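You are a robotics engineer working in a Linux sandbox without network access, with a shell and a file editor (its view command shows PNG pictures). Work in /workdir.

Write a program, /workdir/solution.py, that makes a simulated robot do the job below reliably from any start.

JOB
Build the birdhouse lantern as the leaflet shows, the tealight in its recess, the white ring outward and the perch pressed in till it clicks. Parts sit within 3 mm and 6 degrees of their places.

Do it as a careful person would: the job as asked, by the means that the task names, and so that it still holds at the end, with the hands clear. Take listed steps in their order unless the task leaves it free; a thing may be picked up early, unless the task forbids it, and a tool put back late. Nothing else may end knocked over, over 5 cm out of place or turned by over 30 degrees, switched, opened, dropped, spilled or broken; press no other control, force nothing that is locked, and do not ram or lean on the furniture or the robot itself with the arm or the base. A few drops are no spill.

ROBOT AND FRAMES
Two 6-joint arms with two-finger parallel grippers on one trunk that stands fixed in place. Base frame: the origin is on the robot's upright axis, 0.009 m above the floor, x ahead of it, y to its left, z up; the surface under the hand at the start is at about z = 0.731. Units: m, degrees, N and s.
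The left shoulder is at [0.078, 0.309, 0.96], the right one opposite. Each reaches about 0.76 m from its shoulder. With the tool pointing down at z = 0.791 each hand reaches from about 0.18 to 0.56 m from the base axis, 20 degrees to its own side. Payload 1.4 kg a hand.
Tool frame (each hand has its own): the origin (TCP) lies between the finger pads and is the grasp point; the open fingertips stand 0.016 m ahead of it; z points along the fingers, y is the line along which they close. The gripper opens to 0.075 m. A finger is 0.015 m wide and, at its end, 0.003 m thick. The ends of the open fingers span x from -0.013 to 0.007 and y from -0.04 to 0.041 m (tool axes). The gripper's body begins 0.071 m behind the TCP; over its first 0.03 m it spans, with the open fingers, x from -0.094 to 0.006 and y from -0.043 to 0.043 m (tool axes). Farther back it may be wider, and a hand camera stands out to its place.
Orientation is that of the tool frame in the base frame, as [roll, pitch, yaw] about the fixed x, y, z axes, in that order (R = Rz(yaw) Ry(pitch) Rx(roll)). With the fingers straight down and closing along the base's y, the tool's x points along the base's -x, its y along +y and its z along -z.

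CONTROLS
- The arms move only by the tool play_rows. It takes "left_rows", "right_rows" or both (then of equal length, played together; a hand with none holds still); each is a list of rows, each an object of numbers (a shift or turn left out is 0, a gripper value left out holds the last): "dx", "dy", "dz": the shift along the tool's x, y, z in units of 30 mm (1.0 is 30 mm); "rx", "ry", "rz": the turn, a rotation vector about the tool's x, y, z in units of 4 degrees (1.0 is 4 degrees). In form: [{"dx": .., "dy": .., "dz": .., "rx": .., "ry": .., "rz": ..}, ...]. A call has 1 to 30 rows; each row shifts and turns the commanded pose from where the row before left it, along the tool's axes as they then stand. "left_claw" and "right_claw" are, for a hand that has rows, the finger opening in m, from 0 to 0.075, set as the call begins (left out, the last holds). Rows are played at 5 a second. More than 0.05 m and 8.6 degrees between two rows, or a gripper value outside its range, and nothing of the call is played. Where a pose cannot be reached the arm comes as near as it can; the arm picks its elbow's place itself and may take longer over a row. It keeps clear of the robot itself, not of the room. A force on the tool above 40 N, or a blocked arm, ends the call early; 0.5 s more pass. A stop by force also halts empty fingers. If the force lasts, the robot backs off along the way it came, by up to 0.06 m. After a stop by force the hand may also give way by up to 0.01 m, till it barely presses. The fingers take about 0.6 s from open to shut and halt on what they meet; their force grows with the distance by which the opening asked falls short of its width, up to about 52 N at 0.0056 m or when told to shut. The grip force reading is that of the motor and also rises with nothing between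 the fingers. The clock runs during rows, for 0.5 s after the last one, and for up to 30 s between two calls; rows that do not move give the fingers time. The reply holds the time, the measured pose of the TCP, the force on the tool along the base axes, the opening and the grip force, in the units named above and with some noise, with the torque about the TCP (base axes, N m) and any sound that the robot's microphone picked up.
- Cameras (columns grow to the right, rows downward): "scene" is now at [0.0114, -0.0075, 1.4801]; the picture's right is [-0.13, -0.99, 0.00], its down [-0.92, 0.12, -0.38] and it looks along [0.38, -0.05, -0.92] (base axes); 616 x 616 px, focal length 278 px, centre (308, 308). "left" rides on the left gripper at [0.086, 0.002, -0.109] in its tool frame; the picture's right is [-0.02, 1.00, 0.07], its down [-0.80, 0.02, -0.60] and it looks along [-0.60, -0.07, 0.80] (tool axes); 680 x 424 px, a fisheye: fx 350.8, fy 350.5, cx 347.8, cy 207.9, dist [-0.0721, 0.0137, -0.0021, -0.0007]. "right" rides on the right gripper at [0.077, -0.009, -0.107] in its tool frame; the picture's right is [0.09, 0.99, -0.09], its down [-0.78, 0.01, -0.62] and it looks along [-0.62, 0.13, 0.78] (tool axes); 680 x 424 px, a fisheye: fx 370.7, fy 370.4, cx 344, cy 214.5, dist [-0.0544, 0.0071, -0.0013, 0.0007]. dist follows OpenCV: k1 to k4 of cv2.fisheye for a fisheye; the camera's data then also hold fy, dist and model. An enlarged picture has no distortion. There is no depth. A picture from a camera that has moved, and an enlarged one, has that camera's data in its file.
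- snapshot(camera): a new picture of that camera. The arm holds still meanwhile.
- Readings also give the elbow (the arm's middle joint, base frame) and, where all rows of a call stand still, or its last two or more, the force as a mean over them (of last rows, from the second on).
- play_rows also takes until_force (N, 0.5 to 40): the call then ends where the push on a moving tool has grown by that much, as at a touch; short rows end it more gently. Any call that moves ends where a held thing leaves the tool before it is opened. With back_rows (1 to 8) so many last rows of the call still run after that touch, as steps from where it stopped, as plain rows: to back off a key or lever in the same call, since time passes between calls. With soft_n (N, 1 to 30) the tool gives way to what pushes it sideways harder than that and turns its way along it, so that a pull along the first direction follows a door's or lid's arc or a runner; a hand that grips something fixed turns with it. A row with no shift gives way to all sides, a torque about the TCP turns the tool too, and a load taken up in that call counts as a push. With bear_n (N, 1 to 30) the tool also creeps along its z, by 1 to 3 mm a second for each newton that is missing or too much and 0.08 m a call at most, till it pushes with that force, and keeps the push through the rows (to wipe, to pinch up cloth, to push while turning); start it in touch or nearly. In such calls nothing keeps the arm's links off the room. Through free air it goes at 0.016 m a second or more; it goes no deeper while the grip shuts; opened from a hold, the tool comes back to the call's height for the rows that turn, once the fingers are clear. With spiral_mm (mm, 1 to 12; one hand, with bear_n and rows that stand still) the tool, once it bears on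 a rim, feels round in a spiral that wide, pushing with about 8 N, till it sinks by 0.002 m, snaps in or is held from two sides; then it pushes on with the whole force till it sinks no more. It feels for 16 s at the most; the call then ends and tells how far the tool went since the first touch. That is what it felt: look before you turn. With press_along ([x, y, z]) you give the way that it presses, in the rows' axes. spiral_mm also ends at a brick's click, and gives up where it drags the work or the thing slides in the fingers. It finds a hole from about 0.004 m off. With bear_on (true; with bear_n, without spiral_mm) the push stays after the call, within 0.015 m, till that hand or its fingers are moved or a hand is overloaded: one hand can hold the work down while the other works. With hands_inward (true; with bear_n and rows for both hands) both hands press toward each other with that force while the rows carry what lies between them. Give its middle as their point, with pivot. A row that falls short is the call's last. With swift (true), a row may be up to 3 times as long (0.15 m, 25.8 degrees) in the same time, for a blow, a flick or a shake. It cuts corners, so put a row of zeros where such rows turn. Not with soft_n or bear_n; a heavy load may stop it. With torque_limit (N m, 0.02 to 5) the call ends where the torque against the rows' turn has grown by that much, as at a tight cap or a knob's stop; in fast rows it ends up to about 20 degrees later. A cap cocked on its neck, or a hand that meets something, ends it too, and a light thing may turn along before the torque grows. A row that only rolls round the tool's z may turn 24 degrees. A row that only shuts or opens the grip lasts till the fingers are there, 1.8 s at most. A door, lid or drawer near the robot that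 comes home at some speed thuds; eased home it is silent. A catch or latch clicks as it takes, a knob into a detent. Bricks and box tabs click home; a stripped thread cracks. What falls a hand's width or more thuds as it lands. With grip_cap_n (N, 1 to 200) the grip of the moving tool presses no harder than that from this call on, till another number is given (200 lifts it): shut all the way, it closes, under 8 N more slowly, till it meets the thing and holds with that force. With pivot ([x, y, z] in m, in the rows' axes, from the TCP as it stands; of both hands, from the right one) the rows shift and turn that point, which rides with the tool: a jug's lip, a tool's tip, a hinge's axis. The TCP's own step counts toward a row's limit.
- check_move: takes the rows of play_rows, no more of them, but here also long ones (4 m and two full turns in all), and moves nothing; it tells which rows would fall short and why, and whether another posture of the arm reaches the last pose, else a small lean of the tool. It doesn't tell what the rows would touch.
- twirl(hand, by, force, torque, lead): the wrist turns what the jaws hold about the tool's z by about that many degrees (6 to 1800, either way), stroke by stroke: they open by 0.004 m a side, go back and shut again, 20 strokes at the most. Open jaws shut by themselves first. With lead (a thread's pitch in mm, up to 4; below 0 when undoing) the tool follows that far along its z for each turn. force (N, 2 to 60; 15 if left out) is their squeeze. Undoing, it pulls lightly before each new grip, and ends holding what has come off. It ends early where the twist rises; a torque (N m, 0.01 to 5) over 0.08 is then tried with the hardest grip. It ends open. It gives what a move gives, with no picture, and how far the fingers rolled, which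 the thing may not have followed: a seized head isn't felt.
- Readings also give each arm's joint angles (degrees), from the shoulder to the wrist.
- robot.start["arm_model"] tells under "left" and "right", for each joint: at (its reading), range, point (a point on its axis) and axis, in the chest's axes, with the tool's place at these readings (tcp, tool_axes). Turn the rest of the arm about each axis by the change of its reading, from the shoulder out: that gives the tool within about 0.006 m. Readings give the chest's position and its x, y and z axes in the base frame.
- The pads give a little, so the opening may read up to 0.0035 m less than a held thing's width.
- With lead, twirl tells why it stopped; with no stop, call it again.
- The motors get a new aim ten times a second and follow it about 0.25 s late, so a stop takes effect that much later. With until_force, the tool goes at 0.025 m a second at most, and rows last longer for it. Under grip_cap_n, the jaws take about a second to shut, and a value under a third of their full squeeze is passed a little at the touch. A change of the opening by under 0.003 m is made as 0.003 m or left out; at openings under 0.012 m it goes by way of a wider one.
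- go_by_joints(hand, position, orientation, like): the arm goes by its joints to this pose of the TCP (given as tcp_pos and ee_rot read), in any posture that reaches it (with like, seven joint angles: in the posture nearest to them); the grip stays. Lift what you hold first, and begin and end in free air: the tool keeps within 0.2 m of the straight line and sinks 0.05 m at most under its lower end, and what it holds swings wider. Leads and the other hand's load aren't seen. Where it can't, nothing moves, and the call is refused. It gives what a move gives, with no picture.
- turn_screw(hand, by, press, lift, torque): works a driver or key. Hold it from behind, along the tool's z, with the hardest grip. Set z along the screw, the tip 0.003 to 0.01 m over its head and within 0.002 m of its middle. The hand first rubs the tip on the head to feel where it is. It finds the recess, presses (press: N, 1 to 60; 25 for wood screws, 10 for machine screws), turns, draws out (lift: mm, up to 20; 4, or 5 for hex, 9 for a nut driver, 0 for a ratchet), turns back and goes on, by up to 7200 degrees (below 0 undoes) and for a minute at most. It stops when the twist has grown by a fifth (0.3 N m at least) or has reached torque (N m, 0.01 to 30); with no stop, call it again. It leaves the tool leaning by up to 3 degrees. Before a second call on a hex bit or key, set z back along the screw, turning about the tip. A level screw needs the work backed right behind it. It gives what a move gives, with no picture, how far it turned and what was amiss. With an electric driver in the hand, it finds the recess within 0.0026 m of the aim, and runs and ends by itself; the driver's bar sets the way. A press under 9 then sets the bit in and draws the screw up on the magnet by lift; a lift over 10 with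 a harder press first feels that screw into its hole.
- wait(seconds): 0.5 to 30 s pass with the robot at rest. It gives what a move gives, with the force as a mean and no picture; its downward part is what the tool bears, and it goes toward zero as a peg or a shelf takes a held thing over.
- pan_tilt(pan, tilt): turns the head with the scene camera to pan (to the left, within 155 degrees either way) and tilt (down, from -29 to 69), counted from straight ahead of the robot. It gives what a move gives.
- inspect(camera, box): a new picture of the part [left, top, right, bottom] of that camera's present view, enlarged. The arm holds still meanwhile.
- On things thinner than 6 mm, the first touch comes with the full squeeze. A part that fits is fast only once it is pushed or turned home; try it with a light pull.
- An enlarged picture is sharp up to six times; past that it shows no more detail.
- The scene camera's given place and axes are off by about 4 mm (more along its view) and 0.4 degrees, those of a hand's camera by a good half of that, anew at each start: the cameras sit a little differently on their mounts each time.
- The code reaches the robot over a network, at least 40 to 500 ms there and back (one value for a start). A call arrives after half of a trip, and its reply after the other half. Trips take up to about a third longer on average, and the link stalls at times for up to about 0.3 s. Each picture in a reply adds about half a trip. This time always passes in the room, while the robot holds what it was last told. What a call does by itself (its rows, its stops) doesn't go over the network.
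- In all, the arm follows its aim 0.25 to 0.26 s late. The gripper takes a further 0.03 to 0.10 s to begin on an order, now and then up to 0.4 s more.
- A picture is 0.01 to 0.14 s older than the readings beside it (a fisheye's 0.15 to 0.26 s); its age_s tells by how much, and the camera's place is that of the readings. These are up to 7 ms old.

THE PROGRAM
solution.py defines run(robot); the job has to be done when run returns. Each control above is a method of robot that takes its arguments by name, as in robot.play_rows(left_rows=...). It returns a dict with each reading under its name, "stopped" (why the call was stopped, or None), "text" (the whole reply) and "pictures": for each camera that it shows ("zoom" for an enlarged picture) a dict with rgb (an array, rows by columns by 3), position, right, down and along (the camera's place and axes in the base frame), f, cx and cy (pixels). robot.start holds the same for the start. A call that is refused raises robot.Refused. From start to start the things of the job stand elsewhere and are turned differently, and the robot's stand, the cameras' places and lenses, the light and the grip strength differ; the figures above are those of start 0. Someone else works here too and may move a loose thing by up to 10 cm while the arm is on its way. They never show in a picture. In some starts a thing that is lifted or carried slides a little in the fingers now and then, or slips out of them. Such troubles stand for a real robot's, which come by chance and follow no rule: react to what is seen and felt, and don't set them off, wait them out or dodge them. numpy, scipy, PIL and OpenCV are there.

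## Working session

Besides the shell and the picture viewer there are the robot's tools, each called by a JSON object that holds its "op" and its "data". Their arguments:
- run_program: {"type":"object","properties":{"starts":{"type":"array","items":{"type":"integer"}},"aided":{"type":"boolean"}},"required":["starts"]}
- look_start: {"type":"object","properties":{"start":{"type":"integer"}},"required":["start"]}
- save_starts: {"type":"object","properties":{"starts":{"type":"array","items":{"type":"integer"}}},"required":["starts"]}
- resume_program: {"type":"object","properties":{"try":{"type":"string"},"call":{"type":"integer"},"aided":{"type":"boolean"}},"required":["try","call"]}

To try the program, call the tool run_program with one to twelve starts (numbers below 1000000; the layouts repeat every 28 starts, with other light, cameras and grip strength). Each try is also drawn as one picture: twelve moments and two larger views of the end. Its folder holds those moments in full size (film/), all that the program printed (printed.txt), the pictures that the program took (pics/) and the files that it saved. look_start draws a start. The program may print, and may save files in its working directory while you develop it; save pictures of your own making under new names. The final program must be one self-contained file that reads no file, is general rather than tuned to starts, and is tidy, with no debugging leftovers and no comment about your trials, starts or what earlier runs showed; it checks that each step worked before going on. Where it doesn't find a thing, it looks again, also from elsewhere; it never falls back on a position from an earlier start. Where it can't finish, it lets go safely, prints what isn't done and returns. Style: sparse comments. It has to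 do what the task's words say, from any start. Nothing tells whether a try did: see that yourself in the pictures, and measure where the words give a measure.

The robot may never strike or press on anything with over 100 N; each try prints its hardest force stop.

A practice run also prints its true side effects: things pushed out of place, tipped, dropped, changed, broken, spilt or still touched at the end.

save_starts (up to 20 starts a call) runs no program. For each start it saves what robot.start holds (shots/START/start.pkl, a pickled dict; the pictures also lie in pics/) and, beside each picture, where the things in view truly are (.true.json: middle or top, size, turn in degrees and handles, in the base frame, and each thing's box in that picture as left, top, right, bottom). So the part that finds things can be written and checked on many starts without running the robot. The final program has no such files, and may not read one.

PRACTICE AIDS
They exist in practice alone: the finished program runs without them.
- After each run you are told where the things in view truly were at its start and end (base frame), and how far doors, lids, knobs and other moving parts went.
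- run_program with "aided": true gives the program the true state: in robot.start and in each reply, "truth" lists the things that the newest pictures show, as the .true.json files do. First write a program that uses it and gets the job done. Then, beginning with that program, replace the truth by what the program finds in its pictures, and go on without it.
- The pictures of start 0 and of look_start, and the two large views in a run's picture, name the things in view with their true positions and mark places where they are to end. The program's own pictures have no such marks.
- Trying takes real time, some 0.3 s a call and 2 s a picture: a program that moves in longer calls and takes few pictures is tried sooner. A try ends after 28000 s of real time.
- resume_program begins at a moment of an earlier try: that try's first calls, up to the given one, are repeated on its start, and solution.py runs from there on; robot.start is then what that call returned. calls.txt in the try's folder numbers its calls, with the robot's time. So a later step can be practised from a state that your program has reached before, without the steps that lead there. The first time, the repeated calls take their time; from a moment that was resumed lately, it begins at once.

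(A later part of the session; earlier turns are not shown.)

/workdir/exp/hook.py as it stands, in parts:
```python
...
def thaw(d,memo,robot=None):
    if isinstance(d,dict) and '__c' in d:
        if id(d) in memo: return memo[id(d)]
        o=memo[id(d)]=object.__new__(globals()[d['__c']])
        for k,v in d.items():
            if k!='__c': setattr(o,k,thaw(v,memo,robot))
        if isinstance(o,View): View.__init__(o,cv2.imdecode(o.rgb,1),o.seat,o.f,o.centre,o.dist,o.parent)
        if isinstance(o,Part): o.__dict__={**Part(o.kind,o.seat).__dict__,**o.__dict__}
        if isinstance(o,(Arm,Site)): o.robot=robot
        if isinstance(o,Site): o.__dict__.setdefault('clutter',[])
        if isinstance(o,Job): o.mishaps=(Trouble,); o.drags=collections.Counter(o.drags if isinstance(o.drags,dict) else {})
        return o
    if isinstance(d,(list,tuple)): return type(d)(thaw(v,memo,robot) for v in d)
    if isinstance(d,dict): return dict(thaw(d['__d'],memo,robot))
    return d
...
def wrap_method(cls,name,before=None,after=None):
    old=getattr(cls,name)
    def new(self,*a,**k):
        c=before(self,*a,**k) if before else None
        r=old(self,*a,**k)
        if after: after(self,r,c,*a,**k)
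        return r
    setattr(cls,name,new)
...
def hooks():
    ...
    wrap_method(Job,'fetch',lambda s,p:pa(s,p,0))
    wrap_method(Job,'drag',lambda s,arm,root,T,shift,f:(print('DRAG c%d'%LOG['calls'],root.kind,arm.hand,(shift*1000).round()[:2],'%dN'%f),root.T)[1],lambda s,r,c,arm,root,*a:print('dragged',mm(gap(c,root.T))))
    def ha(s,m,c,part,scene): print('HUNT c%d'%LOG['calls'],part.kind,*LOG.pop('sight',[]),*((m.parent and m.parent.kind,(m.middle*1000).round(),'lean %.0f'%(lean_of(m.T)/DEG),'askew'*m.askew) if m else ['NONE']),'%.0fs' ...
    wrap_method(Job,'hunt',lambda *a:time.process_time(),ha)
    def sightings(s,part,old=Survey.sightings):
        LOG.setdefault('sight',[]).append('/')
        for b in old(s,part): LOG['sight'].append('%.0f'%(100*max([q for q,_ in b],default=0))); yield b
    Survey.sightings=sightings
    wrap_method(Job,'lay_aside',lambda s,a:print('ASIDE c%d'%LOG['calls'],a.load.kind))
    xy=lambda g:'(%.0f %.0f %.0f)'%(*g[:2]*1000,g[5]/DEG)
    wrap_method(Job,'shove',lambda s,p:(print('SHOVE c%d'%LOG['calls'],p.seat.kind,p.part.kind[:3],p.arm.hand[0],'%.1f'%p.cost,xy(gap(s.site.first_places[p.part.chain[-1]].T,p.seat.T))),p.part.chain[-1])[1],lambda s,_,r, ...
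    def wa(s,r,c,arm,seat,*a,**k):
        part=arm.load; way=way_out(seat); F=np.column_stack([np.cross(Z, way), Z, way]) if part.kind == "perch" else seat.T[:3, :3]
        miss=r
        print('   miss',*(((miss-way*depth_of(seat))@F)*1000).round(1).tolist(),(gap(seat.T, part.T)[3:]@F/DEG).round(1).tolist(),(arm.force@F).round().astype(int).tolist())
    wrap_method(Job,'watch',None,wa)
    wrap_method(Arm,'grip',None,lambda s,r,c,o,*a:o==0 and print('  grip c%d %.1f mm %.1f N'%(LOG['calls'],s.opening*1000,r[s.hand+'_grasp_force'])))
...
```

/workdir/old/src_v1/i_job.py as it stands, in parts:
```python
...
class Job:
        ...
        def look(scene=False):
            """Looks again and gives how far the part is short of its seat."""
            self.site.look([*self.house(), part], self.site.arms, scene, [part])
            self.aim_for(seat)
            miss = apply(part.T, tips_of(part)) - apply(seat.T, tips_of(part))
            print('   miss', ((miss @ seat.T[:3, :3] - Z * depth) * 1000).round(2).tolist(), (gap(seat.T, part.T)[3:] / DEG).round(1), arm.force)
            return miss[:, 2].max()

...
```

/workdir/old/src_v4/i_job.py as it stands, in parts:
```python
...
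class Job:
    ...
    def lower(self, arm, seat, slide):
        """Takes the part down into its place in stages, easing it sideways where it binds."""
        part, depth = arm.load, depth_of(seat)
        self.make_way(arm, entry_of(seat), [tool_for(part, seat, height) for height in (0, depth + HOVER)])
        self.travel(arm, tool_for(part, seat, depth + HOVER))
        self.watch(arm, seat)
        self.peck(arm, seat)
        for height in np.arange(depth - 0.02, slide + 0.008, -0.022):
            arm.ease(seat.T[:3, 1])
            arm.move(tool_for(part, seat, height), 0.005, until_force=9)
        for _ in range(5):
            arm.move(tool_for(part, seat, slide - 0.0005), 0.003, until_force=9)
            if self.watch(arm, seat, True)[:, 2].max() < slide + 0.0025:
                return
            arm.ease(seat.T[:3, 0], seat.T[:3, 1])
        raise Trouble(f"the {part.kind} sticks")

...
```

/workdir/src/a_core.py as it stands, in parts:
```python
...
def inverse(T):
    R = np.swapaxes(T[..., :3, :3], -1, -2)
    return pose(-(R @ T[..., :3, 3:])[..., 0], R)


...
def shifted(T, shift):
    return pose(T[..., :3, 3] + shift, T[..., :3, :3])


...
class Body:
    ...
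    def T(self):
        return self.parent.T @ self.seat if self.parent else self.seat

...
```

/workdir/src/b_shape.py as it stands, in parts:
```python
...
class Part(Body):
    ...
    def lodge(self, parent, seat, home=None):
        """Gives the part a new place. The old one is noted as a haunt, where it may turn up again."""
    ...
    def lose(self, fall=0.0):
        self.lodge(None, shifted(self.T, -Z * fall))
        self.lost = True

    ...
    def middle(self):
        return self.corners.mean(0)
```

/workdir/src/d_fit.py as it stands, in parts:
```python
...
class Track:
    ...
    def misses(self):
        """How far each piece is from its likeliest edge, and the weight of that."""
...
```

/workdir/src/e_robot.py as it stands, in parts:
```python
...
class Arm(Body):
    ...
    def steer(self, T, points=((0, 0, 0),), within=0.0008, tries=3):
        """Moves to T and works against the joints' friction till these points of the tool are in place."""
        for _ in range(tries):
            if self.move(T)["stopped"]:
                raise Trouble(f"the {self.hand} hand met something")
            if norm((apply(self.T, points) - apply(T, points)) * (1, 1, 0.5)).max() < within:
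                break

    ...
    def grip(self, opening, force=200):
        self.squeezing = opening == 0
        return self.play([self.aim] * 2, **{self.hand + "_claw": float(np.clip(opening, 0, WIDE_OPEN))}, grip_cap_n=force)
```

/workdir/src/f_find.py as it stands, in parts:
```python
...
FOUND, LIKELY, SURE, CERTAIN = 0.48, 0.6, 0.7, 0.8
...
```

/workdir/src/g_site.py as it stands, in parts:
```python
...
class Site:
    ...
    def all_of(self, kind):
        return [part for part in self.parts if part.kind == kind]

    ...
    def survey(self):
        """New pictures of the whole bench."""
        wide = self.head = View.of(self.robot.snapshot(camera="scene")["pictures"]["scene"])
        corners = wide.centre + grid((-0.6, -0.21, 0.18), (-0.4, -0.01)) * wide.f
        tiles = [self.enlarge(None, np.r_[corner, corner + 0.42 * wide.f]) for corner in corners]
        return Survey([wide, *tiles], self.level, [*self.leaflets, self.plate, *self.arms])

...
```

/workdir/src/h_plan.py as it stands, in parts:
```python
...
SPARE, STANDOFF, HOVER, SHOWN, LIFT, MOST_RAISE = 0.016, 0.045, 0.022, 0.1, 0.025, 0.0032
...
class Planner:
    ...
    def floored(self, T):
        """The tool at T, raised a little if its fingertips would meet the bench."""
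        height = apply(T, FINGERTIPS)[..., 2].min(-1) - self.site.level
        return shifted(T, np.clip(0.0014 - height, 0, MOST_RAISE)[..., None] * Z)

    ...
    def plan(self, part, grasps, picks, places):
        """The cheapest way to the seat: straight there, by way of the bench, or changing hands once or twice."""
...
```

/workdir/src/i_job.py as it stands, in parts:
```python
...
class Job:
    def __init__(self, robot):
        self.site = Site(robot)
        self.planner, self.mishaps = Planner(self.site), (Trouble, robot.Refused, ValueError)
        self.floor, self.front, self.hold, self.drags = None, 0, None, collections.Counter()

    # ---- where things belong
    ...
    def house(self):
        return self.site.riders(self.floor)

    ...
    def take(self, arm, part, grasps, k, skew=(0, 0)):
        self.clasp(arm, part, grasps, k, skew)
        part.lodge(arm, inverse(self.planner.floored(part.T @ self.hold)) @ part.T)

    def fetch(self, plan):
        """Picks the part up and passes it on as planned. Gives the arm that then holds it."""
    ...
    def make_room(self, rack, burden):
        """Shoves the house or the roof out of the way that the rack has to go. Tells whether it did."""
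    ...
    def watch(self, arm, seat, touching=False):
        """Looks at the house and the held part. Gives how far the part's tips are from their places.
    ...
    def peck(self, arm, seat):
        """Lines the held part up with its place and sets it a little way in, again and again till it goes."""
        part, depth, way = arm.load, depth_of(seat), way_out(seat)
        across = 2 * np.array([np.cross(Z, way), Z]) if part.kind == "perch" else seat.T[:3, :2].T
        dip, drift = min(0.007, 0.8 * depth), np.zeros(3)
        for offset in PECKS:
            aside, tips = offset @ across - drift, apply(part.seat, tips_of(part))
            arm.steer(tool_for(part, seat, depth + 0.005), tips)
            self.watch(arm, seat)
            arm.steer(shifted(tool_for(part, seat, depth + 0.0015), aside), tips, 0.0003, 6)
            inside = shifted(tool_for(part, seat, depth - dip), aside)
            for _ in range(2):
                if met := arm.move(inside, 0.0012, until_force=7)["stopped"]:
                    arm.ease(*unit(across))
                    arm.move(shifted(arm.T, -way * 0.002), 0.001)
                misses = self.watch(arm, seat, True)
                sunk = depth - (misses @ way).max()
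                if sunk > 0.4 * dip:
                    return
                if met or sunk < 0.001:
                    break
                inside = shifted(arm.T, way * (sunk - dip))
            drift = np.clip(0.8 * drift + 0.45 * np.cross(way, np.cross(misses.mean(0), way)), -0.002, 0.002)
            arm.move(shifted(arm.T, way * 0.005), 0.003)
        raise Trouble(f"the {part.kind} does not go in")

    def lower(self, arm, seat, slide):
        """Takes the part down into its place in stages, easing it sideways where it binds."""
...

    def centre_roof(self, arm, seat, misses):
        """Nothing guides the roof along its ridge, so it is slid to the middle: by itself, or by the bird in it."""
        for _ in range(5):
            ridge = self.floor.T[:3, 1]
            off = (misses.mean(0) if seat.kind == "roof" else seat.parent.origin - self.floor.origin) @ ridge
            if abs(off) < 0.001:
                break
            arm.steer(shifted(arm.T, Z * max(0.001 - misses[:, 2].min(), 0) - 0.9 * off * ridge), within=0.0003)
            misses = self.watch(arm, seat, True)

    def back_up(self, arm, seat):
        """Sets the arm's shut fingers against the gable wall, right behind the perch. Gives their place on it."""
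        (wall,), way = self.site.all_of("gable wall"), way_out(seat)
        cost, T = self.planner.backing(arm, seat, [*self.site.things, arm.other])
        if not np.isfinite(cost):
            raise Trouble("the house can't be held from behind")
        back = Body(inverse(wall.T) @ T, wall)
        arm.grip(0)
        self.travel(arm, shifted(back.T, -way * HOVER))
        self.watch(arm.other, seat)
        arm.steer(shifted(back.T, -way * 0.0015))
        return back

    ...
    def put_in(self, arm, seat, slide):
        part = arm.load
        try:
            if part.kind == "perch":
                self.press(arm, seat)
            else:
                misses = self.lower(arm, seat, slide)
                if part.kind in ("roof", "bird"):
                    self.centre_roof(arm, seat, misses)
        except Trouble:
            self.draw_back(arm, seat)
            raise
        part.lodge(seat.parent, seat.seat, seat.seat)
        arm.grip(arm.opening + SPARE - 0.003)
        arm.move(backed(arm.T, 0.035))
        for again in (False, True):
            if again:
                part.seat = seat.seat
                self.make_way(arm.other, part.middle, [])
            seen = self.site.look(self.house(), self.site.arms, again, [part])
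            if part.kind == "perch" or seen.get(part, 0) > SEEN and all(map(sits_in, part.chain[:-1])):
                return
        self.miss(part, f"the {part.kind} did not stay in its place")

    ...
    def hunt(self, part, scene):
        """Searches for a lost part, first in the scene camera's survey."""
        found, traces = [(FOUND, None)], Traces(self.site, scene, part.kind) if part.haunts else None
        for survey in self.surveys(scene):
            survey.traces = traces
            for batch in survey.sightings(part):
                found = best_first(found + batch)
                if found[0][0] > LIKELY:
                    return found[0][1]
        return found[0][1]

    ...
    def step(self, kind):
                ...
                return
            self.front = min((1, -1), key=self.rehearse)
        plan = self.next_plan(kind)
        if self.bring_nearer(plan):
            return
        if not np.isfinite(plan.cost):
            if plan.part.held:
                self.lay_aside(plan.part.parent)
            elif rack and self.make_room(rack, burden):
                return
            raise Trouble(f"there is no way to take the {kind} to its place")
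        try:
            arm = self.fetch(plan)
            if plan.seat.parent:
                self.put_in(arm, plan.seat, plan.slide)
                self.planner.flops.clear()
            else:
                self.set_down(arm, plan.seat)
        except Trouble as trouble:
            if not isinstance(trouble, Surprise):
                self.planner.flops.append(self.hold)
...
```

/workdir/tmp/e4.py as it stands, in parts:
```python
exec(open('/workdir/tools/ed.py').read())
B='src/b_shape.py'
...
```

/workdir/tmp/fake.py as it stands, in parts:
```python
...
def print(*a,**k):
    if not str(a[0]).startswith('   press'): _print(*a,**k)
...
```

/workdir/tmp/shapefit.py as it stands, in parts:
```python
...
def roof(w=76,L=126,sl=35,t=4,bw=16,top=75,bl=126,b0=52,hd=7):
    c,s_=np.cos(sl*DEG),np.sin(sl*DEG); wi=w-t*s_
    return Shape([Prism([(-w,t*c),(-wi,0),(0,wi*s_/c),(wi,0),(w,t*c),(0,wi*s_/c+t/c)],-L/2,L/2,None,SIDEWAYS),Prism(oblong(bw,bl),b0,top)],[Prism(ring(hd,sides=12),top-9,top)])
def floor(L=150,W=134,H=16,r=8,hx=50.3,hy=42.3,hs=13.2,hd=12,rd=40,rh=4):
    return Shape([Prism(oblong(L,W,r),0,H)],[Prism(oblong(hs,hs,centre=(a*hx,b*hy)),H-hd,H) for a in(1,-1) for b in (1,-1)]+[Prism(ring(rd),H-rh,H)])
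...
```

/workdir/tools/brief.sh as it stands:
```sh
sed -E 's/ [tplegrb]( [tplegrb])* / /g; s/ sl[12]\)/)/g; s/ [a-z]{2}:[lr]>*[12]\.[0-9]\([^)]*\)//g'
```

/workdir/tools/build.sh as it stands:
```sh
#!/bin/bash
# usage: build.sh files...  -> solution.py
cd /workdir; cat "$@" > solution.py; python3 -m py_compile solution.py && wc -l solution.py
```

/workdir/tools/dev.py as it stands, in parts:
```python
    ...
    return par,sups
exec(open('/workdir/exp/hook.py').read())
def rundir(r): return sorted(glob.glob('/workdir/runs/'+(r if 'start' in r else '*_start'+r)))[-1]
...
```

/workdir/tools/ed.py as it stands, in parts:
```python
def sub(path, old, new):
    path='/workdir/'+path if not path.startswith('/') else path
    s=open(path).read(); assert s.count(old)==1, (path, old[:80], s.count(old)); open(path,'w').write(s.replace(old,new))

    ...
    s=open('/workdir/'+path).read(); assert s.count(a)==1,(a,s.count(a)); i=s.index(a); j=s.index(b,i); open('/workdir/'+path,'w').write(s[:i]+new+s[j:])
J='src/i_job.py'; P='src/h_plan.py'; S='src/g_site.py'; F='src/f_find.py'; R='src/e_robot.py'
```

```bash
cd /workdir && cat tools/ed.py && python3 - <<'E'
exec(open('tools/ed.py').read())
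import re
s=open('src/i_job.py').read()
a=s.index('    def centre_roof'); b=s.index('    def back_up')
s=s[:a]+'''    def centre_roof(self, arm):
        """Nothing guides the roof along its ridge, so the hand that has just let go of it or the bird slides it to the middle."""
        (roof,), opening = self.site.all_of("roof"), arm.opening
        for _ in range(8):
            self.site.look(self.house(), [], True, [roof])
            ridge = self.floor.T[:3, 1]
            off = (roof.origin - self.floor.origin) @ ridge
            if not 0.0011 < abs(off) < 0.012:
                break
            arm.grip(0)
            arm.steer(shifted(arm.T, -off * ridge), within=0.0003)
            arm.grip(opening)

'''+s[b:]
s=s.replace('''                misses = self.lower(arm, seat, slide)
                if part.kind in ("roof", "bird"):
                    self.centre_roof(arm, seat, misses)
''','''                self.lower(arm, seat, slide)
''')
s=s.replace('''        arm.grip(arm.opening + SPARE - 0.003)
''','''        arm.grip(arm.opening + SPARE - 0.003)
        if part.kind in ("roof", "bird"):
            self.centre_roof(arm)
''')
s=s.replace('''            misses = self.watch(arm, seat, True)
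            if misses[:, 2].max() < slide + 0.0025:
                return misses
''','''            if self.watch(arm, seat, True)[:, 2].max() < slide + 0.0025:
                return
''')
open('src/i_job.py','w').write(s)
E
cat src/f_find.py
```

```text
def sub(path, old, new):
    path='/workdir/'+path if not path.startswith('/') else path
    s=open(path).read(); assert s.count(old)==1, (path, old[:80], s.count(old)); open(path,'w').write(s.replace(old,new))

def cut(path,a,b,new):
    s=open('/workdir/'+path).read(); assert s.count(a)==1,(a,s.count(a)); i=s.index(a); j=s.index(b,i); open('/workdir/'+path,'w').write(s[:i]+new+s[j:])
J='src/i_job.py'; P='src/h_plan.py'; S='src/g_site.py'; F='src/f_find.py'; R='src/e_robot.py'


# ---------------------------------------------------------------- finding things on the bench

# the colour by which a thing is spotted, and the width of that patch (m)
PATCHES = {"floor": ("brown", 0.12), "roof": ("red", 0.12), "bird": ("blue", 0.022), "perch": ("red", 0.015),
           "tealight": ("white", 0.034), "gable wall": ("green", 0.06), "entrance wall": ("yellow", 0.06),
           "low wall": ("teal", 0.06)}
FLAT = [(90, 0, 0), (-90, 0, 0)]
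RESTS = {"tealight": [(0, 0, 0), (90, 0, 0), (137, 0, 0)], "roof": [(0, 0, 0), *FLAT, (0, 135, 0), (0, -135, 0)],
         "post": [*FLAT, (0, 0, 0), (180, 0, 0)], "bird": [(0, 0, 0), *FLAT], "perch": [(0, 0, 0)]} | dict.fromkeys(WALLS, FLAT[:1])
HALF_TURN = np.diag([-1.0, -1, 1, 1])
FINE = (2, 1.2, 0.7, 0.4)
FOUND, LIKELY, SURE, CERTAIN = 0.48, 0.6, 0.7, 0.8


def overhead(views, f=700):
    """Joins pictures of the scene camera into one that looks straight down."""
    right = unit(views[0].T[:3, 0] * (1, 1, 0))
    R, size = np.column_stack([right, np.cross(-Z, right), -Z]), (int(1.8 * f), int(1.25 * f))
    centre, rgb = (size[0] / 2, size[1] + 0.12 * f), np.zeros((*size[::-1], 3), np.uint8)

    def lens(focal, middle):
        return np.array([[focal, 0, middle[0]], [0, focal, middle[1]], [0, 0, 1]])

    for view in views:
        H = lens(f, centre) @ R.T @ view.T[:3, :3] @ np.linalg.inv(lens(view.f[0], view.centre))
        cv2.warpPerspective(view.rgb, H, size, rgb, borderMode=cv2.BORDER_TRANSPARENT)
    return View(rgb, pose(views[0].origin, R), f, centre)


def likeness(tracks):
    """How well fitted tracks agree with their pictures in edges and in colour, from 0 to 1."""
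    tracks = [t for t in tracks if len(t.edges)]
    total = sum(t.extent for t in tracks)
    return sum(t.support * (0.4 + 0.6 * t.paint()) * t.extent for t in tracks) / (total + 0.005)


def spread_of(part, sigmas):
    """A doubt along the part's own axes if it has a seat, and along those of the bench if it lies free."""
    return part.doubt(sigmas, None if part.parent else pose(part.middle))


def best_first(scored):
    return sorted(scored, key=lambda entry: -entry[0])


def surest(scored, name, least=FOUND):
    if not scored or best_first(scored)[0][0] < least:
        raise Trouble(f"the {name} is not in sight")
    return best_first(scored)[0][1:]


def on_face(leaflet, across=range(-200, 201, 20), up=range(20, 301, 20)):
    return leaflet.place(grid(across, up, [0]) @ LEAFLET_FACE / 1000)


def colours_at(view, points):
    return sample(view.rgb, view.project(points)[None])[0]


def print_marks(view, leaflet):
    """How much a leaflet's face looks like paper with a bold title, from 0 to 1."""
    paper = np.median(colours_at(view, on_face(leaflet)), 0) + 1
    rim = np.mean(norm(colours_at(view, on_face(leaflet, up=(14, 150, 286))) / paper - 1) < 0.25)
    title = colours_at(view, on_face(leaflet, range(-200, 0, 2), (298, 303, 308))).reshape(5, -1, 3)
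    ink = np.median((title.max(-1) < 0.72 * paper.max()).mean(1))
    return min(ink / 0.25, (1 - ink) / 0.2, 1) * min(rim / 0.7, 1) * (paper.min() > 0.68 * paper.max())


def find_leaflets(view, level, shown):
    """The leaflets, which stand side by side. They hide neither each other nor the things that are shown."""
    found, leaflets = [], []
    for u, v, swing in grid(np.linspace(0.06, 0.94, 9), np.linspace(0.3, 0.55, 4), (-45, -15, 15, 45)):
        foot = view.on_level(view.size * (u, v), level)
        part = Part("leaflet", upright(foot, np.arctan2(foot[1], foot[0]) + (swing - 90) * DEG))
        found.append((search(view, [part], part, part.doubt([40, 40, 20, 0, 0, 7]), (), 60), part))
    found = [(search(view, [p], p, p.doubt([12, 12, 20, 0, 0, 3]), (), 130) * print_marks(view, p), p)
             for _, p in best_first(found)[:60]]
    for score, part in best_first(found):
        part.rescale((view.origin[2] - level) / (view.origin[2] - part.origin[2]), view.origin)
        apart = all(abs(p.local(part.origin)[0]) > 0.44 for p in leaflets) and norm(part.origin[:2]) > 0.5
        marks = np.concatenate([(p.middle + 4 * p.corners) / 5 for p in shown] + [on_face(p) for p in leaflets])
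        plain = view.sees(part.middle) and not part.hides(marks, view.origin).any()
        if score > 0.26 and apart and plain:
            leaflets.append(part)
    return leaflets


def resting(kind, scale):
    """The poses in which a part can lie on the bench, the usual one first."""
    R = turn(np.array(RESTS[kind]) * DEG)
    ends = SHAPES[kind].edges[:, 0] + np.array([1, -1])[:, None, None] * SHAPES[kind].edges[:, 1]
    return pose(-(ends.reshape(-1, 3) @ R[:, 2].T).min(0)[:, None] * Z * scale, R)


def in_sight(view, points, blockers):
    hidden = [blocker.hides(points.reshape(-1, 3), view.origin).reshape(points.shape[:-1]) for blocker in blockers]
    return view.sees(points) & ~np.any(hidden, 0)


def face_ring(wall, views, blockers):
    """Turns the entrance wall round if the pictures so far show its white ring on the other face. Tells whether it did."""
    for view in views:
        facing = -unit(wall.local(view.origin) - Z * 0.072)[1]
        band, paint = (wall.place(np.c_[ring(size, (0, 72)), np.full(24, 2.6 * np.sign(facing))] @ SIDEWAYS / 1000)
                       for size in (35, 52))
        shown = in_sight(view, band, blockers) & view.sees(paint)
        band, paint = (sample(view.rgb, view.project(points)[None]) for points in (band, paint))
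        shown &= paint_map(paint, "yellow")[0] > 0.5
        pale = band[0].min(1) / (band[0].max(1) + 1.0) - paint[0].min(1) / (paint[0].max(1) + 1.0)
        weight = facing * abs(facing) * (abs(facing) * view.density(wall.middle) > 300)
        wall.signs = wall.signs - Y * weight * np.where(pale > 0.2, 1, -1)[shown].sum()
    if wrong := wall.signs[1] > 0.15:
        wall.seat, wall.signs = wall.seat @ HALF_TURN, -wall.signs
    return wrong


def face_grooves(post, views, blockers):
    """Turns a post by quarters till its grooves are where the pictures so far show them. Tells whether it did."""
    across = np.array([-6.2, 6.2, -1.6, -0.8, 0, 0.8, 1.6])[:, None]
    for view, face in itertools.product(views, (X, Y, -X, -Y)):
        stripe = np.linspace(6 * Z, 74 * Z, 12) + 10.3 * face
        notch = np.linspace(7 * face, 8.6 * face, 3) + 80.3 * Z
        for line, normal in ((stripe, face), (notch, Z)):
            facing = unit(post.local(view.origin) - line[1] / 1000) @ normal
            if facing > max(0.25, 500 / view.density(post.middle)):
                points = post.place((line[:, None] + across * np.cross(Z, face)) / 1000)
                colours = sample(view.rgb, view.project(points))[in_sight(view, points, blockers).all(1)] + 8.0
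                contrast = abs(np.log(colours[:, 2:, None] / colours[:, None, :2])).mean(-1).min(-1).max(-1)
                post.signs = post.signs + face * np.clip(contrast / 0.24 - 1, -1, 1).sum()
    turns = turn(np.arange(4)[:, None] * Z * np.pi / 2)
    k = (turns @ (X + Y) @ post.signs + (2, 0, 0, 0)).argmax()
    post.seat, post.signs = post.seat @ pose(R=turns[k]), post.signs @ turns[k]
    return k > 0


FACINGS = {"post": face_grooves, "entrance wall": face_ring}


class Clutter:
    """The brightly painted pieces of other kits that a survey shows, taken as low lumps."""

    def __init__(self, survey):
        view, self.top = survey.map.shrunk(0.25), survey.level + 0.034
        painted = paint_map(view.rgb, "red") + paint_map(view.rgb, "teal") > 0.9
        points = view.on_level(np.argwhere(painted)[:, ::-1], survey.level + 0.015)
        for blocker, offset in itertools.product(survey.blockers, np.c_[ring(0.02, sides=5), np.full(5, -0.014)]):
            points = points[~blocker.hides(points + offset, view.origin) & (blocker.distance(points) > 0.015)]
        self.tree = KDTree(points[:, :2])

    def distance(self, points):
        found = points[..., 2] - self.top
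        low = found < 0.03
        found[low] = np.maximum(found[low], self.tree.query(points[low, :2], distance_upper_bound=0.07)[0] - 0.004)
        return found


def changes(now, then):
    """A picture that is white where two pictures from one place differ by more than their exposure."""
    ratio = np.log(np.divide(*(cv2.GaussianBlur(view.rgb + 30.0, (0, 0), 2) for view in (now, then))))
    return View(np.uint8(255 * (abs(ratio - np.median(ratio, (0, 1))) > 0.06)), now.seat, now.f, now.centre)


class Traces:
    """Where a lost part may lie: near the kit, and hidden from the scene camera or changed since its first survey."""

    def __init__(self, site, scene, kind):
        view = self.view = overhead(list(map(changes, scene.views, site.first_survey.views))).shrunk(0.25)
        points = view.on_level(np.indices(view.size).T, scene.level + 0.024)
        suspect = (view.rgb.max(-1) > 60) | ~in_sight(view, points, scene.blockers)
        twins = [part for part in site.all_of(kind) if not part.lost]
        self.mask = cv2.dilate(np.float32(suspect), None) * site.on_bench(points, 0.2) * in_sight(view, points, twins)

    def cover(self, part, shifts=np.zeros((1, 3))):
        """The share of the part that lies in such places, for each shift of it."""
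        points = 0.8 * part.place(part.shape.points[::3]) + 0.2 * part.middle
        return sample(self.mask, self.view.project(points + shifts[:, None])).mean(1)


class Survey:
    """Pictures of the bench from one point, in which things are found. The later ones are sharper tiles of the first."""

    def __init__(self, views, level, blockers):
        self.map, self.tiles = (overhead(views), views[1:]) if views[1:] else (views[0], views)
        self.views, self.level, self.blockers, self.traces, self.size_doubt = views, level, list(blockers), None, 0.0

    def doubt(self, part, sigmas):
        """A thing of unknown size looks as if it were nearer or farther."""
        sight = np.r_[part.middle - self.map.origin, 0 * Z] * self.size_doubt
        return spread_of(part, sigmas) + np.outer(sight, sight)

    def refine(self, part, sigmas, others=(), riders=()):
        group = [part, *riders]
        tracks = [Track(tile, member, [*group, *others, *self.blockers]) for tile in self.tiles for member in group]
        fit(tracks, {part: self.doubt(part, sigmas)}, FINE)
        return likeness(tracks)

    def match(self, part, sigmas, riders=(), span=90):
        """Fits a thing, with what rides on it, from within these spreads. Gives their likeness."""
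        search(self.map, [part, *riders], part, self.doubt(part, sigmas), [part, *riders, *self.blockers], span)
        return self.refine(part, np.minimum(sigmas, (3, 3, 8, 3, 3, 3)), (), riders)

    def openness(self, part):
        """A factor that is below 1 for a match that would be mostly hidden."""
        shown = sum(Track(tile, part, [part, *self.blockers]).extent for tile in self.tiles)
        return min(1.5 * shown / max(Track(self.map, part, [part]).extent, 2 * norm(part.shape.high - part.shape.low)), 1)

    def seeds(self, part, by_colour):
        """Shifts that would put the part on each patch of its colour, or all over the bench, and their spread (mm)."""
        if by_colour:
            (colour, width), chart = PATCHES[part.kind], chart_of(self.map, 0.5)
            uv = 2 * chart.patches(colour, width * chart.view.f[0] / (self.map.origin[2] - self.level))
            painted = [solid for solid in part.shape.solids if solid.colour == colour][-1]
            mark, spread = part.place((painted.low + painted.high) @ painted.axes / 2), 5 + 160 * width
            count = 120 if colour == "white" else 20
        else:
            pitch = 30 if self.traces else 120
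            uv = grid(*(np.arange(pitch / 2, n, pitch) for n in self.map.size))
            mark, spread, count = part.middle, pitch / 4.8, len(uv)
        spots = self.map.on_level(uv, mark[2])
        near = np.min([norm((spots - arm_base(hand))[:, :2]) for hand in HANDS], 0) < 0.8
        if self.traces and near.any():
            near &= self.traces.cover(part, spots - mark) > 0.55
        return spots[near][in_sight(self.map, spots[near] + Z * 0.02, self.blockers)][:count] - mark, spread

    def distinct(self, found, count=8):
        kept = []
        for _, part in best_first(found):
            if len(kept) < count and all(norm(part.corners - p.corners).max() > 0.006 for p in kept):
                if not self.traces or self.traces.cover(part) > 0.75:
                    kept.append(part)
        return kept

    def rate(self, part, sigmas):
        score = self.match(part, sigmas, span=140)
        if part.kind in FACINGS and FACINGS[part.kind](part, self.tiles, [part, *self.blockers]):
            score = self.refine(part, sigmas)
        return score * self.openness(part), part

    def find(self, kind, scale, rests=(np.eye(4),), enough=LIKELY):
        """Matches for a thing of that kind in one of these resting poses, each with its likeness, the best first."""
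        models = [Part(kind, upright(Z * self.level, yaw * DEG) @ rest, scale)
                  for rest in rests for yaw in range(0, 360 if lean_of(rest) else SYMMETRY.get(kind, 360), 30)]
        matches = []
        for by_colour in (True, False) if kind in PATCHES else (False,):
            found = []
            for model in models:
                shifts, spread = self.seeds(model, by_colour)
                for part in map(model.at, shifted(model.T, shifts)):
                    doubt = self.doubt(part, [spread, spread, 0, 0, 0, 7])
                    found.append((search(self.map, [part], part, doubt, [part], 70), part))
            matches = best_first(matches + [self.rate(part, [3, 3, 0, 0, 0, 4]) for part in self.distinct(found)])
            if matches and (matches[0][0] > enough or self.traces and kind != "tealight"):
                break
        return matches

    def settle(self, part):
        """Moves a match along the line of sight till it rests on the bench or on something there."""
        shifts = np.arange(0.08, -0.25, -0.002)[:, None] * unit(part.middle - self.map.origin)
        points = part.place(part.shape.points) + shifts[:, None]
        gaps = np.min([points[..., 2] - self.level] + [b.distance(points) + 0.002 for b in self.blockers], (0, 2))
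        part.put(shifted(part.T, shifts[(gaps > -0.001).argmax()]))

    def gap_around(self, part):
        return min(blocker.distance(part.place(part.shape.points)).min() for blocker in self.blockers)

    def prop(self, part):
        """Fits a match that rests on something else."""
        part.askew = True
        for sigmas in ([4, 4, 4, 5, 5, 5], [2, 2, 2, 2, 2, 2]):
            self.settle(part)
            self.match(part, sigmas)
        self.settle(part)
        return self.rate(part, [1, 1, 1, 2, 2, 2])[0] * (self.gap_around(part) < 0.005), part

    def find_askew(self, near):
        """Matches that lie or lean on something, about where this one is."""
        if (upon := self.prop(copy.copy(near)))[0] > CERTAIN:
            return [upon]
        found, centre, reach = [], near.shape.corners.mean(0) * near.scale, 130 * norm(near.shape.high - near.shape.low)
        for R in Rotation.random(400, 0).as_matrix():
            part = near.at(pose(near.middle - R @ centre, R))
            found.append((search(self.map, [part], part, spread_of(part, [reach, reach, 0, 9, 9, 9]), [part], 36), part))
        return [(score - 0.06, part) for score, part in (upon, *map(self.prop, self.distinct(found, 16)))]

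    def sightings(self, part):
        """Batches of matches for a lost part: in its rack or old place, resting on the bench, and lying anyhow."""
        for haunt in part.haunts:
            match = Part(part.kind, haunt.seat, part.scale, haunt.parent)
            sigmas = [4, 0.3, 0, 4, 0, 0.5] if haunt.parent and part.kind in WALLS else [2, 2, 0, 0, 0, 4]
            if haunt.parent and haunt.chain[-1].kind == "floor":
                match, sigmas = part.at(haunt.T), [4, 4, 8, 4, 4, 4]
                match.askew = True
            yield [self.rate(match, sigmas)]
        level, fallen = self.find(part.kind, part.scale, resting(part.kind, part.scale)), part.middle[2] < self.level
        for k, (score, match) in enumerate(level):
            if all(norm(match.middle - other.middle) > 0.05 for _, other in level[:k]):
                room = self.gap_around(match)
                doubtful = room < (0.015 if fallen or score < LIKELY else -0.003)
                yield [(score + (0.03 if room > -0.003 else -0.1), match)] + (self.find_askew(match) if doubtful else [])

    def follow(self, root, riders):
        """Whether a thing is seen where it was. A rack or the floor is followed up to a hand's length."""
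        home, trials = root.seat, [(FOUND, root.seat)]
        for spread, swing, yaw in [(3, 2, 0)] + [(40, 10, yaw) for yaw in (0, 40, -40) if root.kind not in RESTS]:
            if best_first(trials)[0][0] < SURE:
                root.seat = home @ upright(0 * Z, yaw * DEG)
                trials.append((self.match(root, [spread, spread, 0, 0, 0, swing], riders), root.seat))
        score, root.seat = best_first(trials)[0]
        return score > FOUND

    def post_rack(self, scale):
        """The rack and its posts, each turned as its grooves show."""
        found = []
        for (_, match), yaw in itertools.product(self.find("post rack", scale), (0, np.pi)):
            rack = match.at(match.T @ upright(0 * Z, yaw))
            posts = [Part("post", spot(x, y, 16, 0, scale), scale, rack) for x, y in RACK_SOCKETS]
            found.append((np.mean([self.refine(post, [1, 1, 0, 0, 0, 4], [rack, *posts]) for post in posts]), rack, posts))
        rack, posts = surest(found, "post rack")
        for post in posts:
            face_grooves(post, self.tiles, [rack, *posts, *self.blockers])
            self.refine(post, [0.5, 0.5, 0.5, 0, 0, 3], [rack, *posts])
        return [rack, *posts]

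    def wall_rack(self, scale):
        """The rack and its walls, the entrance wall turned as its white ring shows."""
        found, gables = [], self.find("gable wall", scale, [pose(Z * 0.005)], enough=0.35)
        for (_, gable), (x, y) in itertools.product(gables[:3], RACK_SLOTS):
            rack = Part("wall rack", gable.T @ inverse(spot(x, y, 5, 0, scale)), scale)
            order = (("gable wall", x, y), ("entrance wall", -x, y), ("low wall", x, -y), ("low wall", -x, -y))
            parts = [rack] + [Part(kind, spot(a, b, 5, 0, scale), scale, rack) for kind, a, b in order]
            found.append((search(self.map, parts, rack, rack.doubt([8, 8, 0, 0, 0, 4], gable.T), parts, 130), parts))
        for _, parts in best_first(found)[:1]:
            self.refine(parts[0], [3, 3, 0, 0, 0, 2], parts)
            for wall in parts[1:]:
                search(self.map, [wall], wall, wall.doubt([4, 0.3, 0, 3, 0, 0.5]), parts)
            found = [(np.mean([self.refine(wall, [2, 0.4, 0, 2, 0, 0.7], parts) for wall in parts[1:]]), parts)]
        (parts,) = surest(found, "wall rack")
        face_ring(parts[2], self.tiles, parts)
        return parts

    def kit(self):
        """All of the kit, the floor first, and the leaflets. A loose part that isn't found counts as lost."""
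        self.size_doubt = 0.035
        eye, (floor,) = self.map.origin, surest(self.find("floor", 0.99, enough=CERTAIN), "floor", CERTAIN)
        self.size_doubt = 0.0
        floor.rescale((eye[2] - self.level) / (eye[2] - floor.origin[2]), eye)
        parts = [floor, *self.wall_rack(floor.scale)]
        leaflets = find_leaflets(self.views[0], self.level, parts)
        self.blockers += parts + leaflets
        parts += self.post_rack(floor.scale)
        self.blockers += parts[-5:]
        for kind in ("roof", "bird", "perch", "tealight"):
            matches = self.find(kind, floor.scale, resting(kind, floor.scale)[:1])
            score, part = matches[0] if matches else (0, Part(kind, np.eye(4), floor.scale))
            part.lost = score < FOUND
            parts.append(part)
            self.blockers.append(part)
        return parts, leaflets
```

```bash
cd /workdir && sed -n 88,160p src/b_shape.py; cat tools/fake.sh; cat exp/t2.py exp/drops.py
```

```text
            if len(k):
                t = enter[k, None] + (leave - enter)[k, None] * np.linspace(0.02, 0.98, 14)
                probes = points[k, None] + t[..., None] * (eye - points)[k, None]
                hidden[k] = self.distance(probes).min(1) < -2.5e-4
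        return hidden


class Part(Body):
    """A thing in the room. Its shape has the nominal size, which scale turns into the real one."""

    def __init__(self, kind, seat, scale=1.0, parent=None):
        super().__init__(seat, parent)
        self.kind, self.shape, self.scale = kind, SHAPES[kind], scale
        self.home, self.haunts, self.signs, self.lost, self.askew = None, [], np.zeros(3), False, False

    @property
    def held(self):
        return isinstance(self.parent, Arm)

    def lodge(self, parent, seat, home=None):
        """Gives the part a new place. The old one is noted as a haunt, where it may turn up again."""
        if self.held:
            self.parent.load = None
        elif not self.lost:
            self.haunts.append(Body(self.seat, self.parent))
        self.parent, self.seat, self.home, self.lost, self.askew = parent, seat, home, False, False
        if self.held:
            parent.load = self

    def lose(self, fall=0.0):
        self.lodge(None, shifted(self.T, -Z * fall))
        self.lost = True

    def at(self, T):
        return Part(self.kind, T, self.scale)

    def rescale(self, factor, eye):
        """Changes size and distance together, so that the part looks the same from eye."""
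        centre = np.zeros(3) if self.parent else eye
        self.seat, self.scale = shifted(self.seat, (self.seat[:3, 3] - centre) * (factor - 1)), self.scale * factor
        if self.home is not None:
            self.home = pose(self.home[:3, 3] * factor, self.home[:3, :3])

    def place(self, local):
        return apply(self.T, np.asarray(local) * self.scale)

    def local(self, points):
        T = self.T
        return (points - T[:3, 3]) @ (T[:3, :3] / self.scale)

    def distance(self, points, within=0.09):
        """Distances to the surface, as far as they are within that range."""
        local = self.local(points)
        near = np.all((local > self.shape.low - within) & (local < self.shape.high + within), -1)
        found = np.full(near.shape, within)
        if near.any():
            found[near] = np.minimum(self.shape.distance(local[near]) * self.scale, within)
        return found

    def hides(self, points, eye):
        return self.shape.hides(self.local(points), self.local(eye))

    @property
    def corners(self):
        return self.place(self.shape.corners)

    @property
    def middle(self):
        return self.corners.mean(0)
#!/bin/bash
cd /workdir; python3 tmp/fake.py $(seq 0 13) "$@" > tmp/o1 2>&1 & python3 tmp/fake.py $(seq 14 27) "$@" > tmp/o2 2>&1; wait; cat tmp/o1 tmp/o2

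def run(robot):
    hooks()
    if robot.start['time']>1: job=resumed(robot,'047_start41/job542.pkl'); LOG['calls']=542; kind='perch'
    else: job=Job(Spy(robot)); job.mishaps=(Trouble,); job.prepare(); kind='tealight'
    (t,)=job.site.all_of(kind)
    pic=lambda s:norm(s.origin-t.origin)<.2 and s.opening<.002 and job.site.picture(s,apply(s.T,grid((-.02,.02),(-.02,.02),[.01])))
    wrap_method(Arm,'play',lambda s,p,*a,**k:len(p)==30 and pic(s),lambda s,r,c,p,*a,**k:len(p)==30 and pic(s))
    for _ in range(6):
        try:
            if job.undone()[0]==kind: job.step(kind)
        except Exception: oops(); job.review()
    job.stand_down(); dump_end(job)

# practice of recoveries: lets go of a part half way along a carry
DROPS={11:['low wall','bird'],17:['post','roof'],25:['entrance wall','bird'],26:['tealight','gable wall'],4:['post','low wall'],5:['tealight','perch','bird']}
def which(robot):
    key=lambda s:np.r_[s['left_tcp_pos'][:2],s['right_tcp_pos'][:2],s['head pan, tilt'][0]/100]
    return int(np.argmin([norm(key(robot.start)-key(pickle.load(open(f'/workdir/shots/{n}/start.pkl','rb')))) for n in range(28)]))
def inject(todo):
    def travel(s,arm,T,old=Job.travel):
        if arm.load and arm.load.kind in todo:
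            todo.remove(arm.load.kind); path=s.planner.route(arm,T); arm.play(path[:len(path)//2+1])
            print('DROP c%d'%LOG['calls'],arm.load.kind,(arm.load.middle*1000).round())
            load,arm.load=arm.load,None; arm.grip(arm.opening+0.008); arm.grip(0); arm.load=load; arm.play([arm.aim])
        old(s,arm,T)
    Job.travel=travel
def run(robot,old=run):
    inject(list(DROPS.get(which(robot),[]))); old(robot)
```

```bash
cd /workdir && python3 - <<'E'
exec(open('tools/ed.py').read())
sub(J,'''        self.floor, self.front, self.hold, self.drags = None, 0, None, collections.Counter()
''','''        self.floor, self.front, self.hold = None, 0, None
        self.drags, self.hunts = collections.Counter(), collections.Counter()
''')
sub(J,'''        """Searches for a lost part, first in the scene camera's survey."""
''','''        """Searches for a lost part, first in the scene camera's survey. Each search in a row is more thorough."""
        enough = LIKELY + 0.12 * self.hunts[part]
        self.hunts[part] += 1
''')
sub(J,"if found[0][0] > LIKELY:","if found[0][0] > enough:")
sub(J,'''        part.lodge(arm, inverse(self.planner.floored(part.T @ self.hold)) @ part.T)
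''','''        part.lodge(arm, inverse(self.planner.floored(part.T @ self.hold)) @ part.T)
        self.hunts[part] = 0
''')
sub(J,'''            elif rack and self.make_room(rack, burden):
                return
''','''            elif rack and self.make_room(rack, burden):
                return
            elif not plan.part.parent:
                plan.part.lose()
''')
sub(J,'''"""Nothing guides the roof along its ridge, so the hand that has just let go of it or the bird slides it to the middle."""''','''"""Nothing guides the roof along its ridge, so the open hand round it or the bird slides it to the middle."""''')
sub('exp/hook.py',"o.drags=collections.Counter(o.drags if isinstance(o.drags,dict) else {})","o.drags=collections.Counter(o.drags if isinstance(o.drags,dict) else {}); o.hunts=collections.Counter()")
sub('exp/hook.py',"    wrap_method(Job,'lay_aside'","    wrap_method(Job,'centre_roof',None,lambda s,*a:print('ROOF off %.1f'%((s.site.all_of('roof')[0].origin-s.floor.origin)@s.floor.T[:3,1]*1000)))\n    wrap_method(Job,'lay_aside'")
E
tools/build.sh src/*.py exp/hook.py && python3 tmp/fake.py 17 | tools/brief.sh | tail -5
```

```text
2741 solution.py
17 DRAG(tea -14 25 dip48 tilt28 head-34 at [  5. -17.   7.]) te:l3.6(40,40 sl3) pe:r_4.2(0,0) bi:r4.8(10,10 sk5/0) 79s
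```

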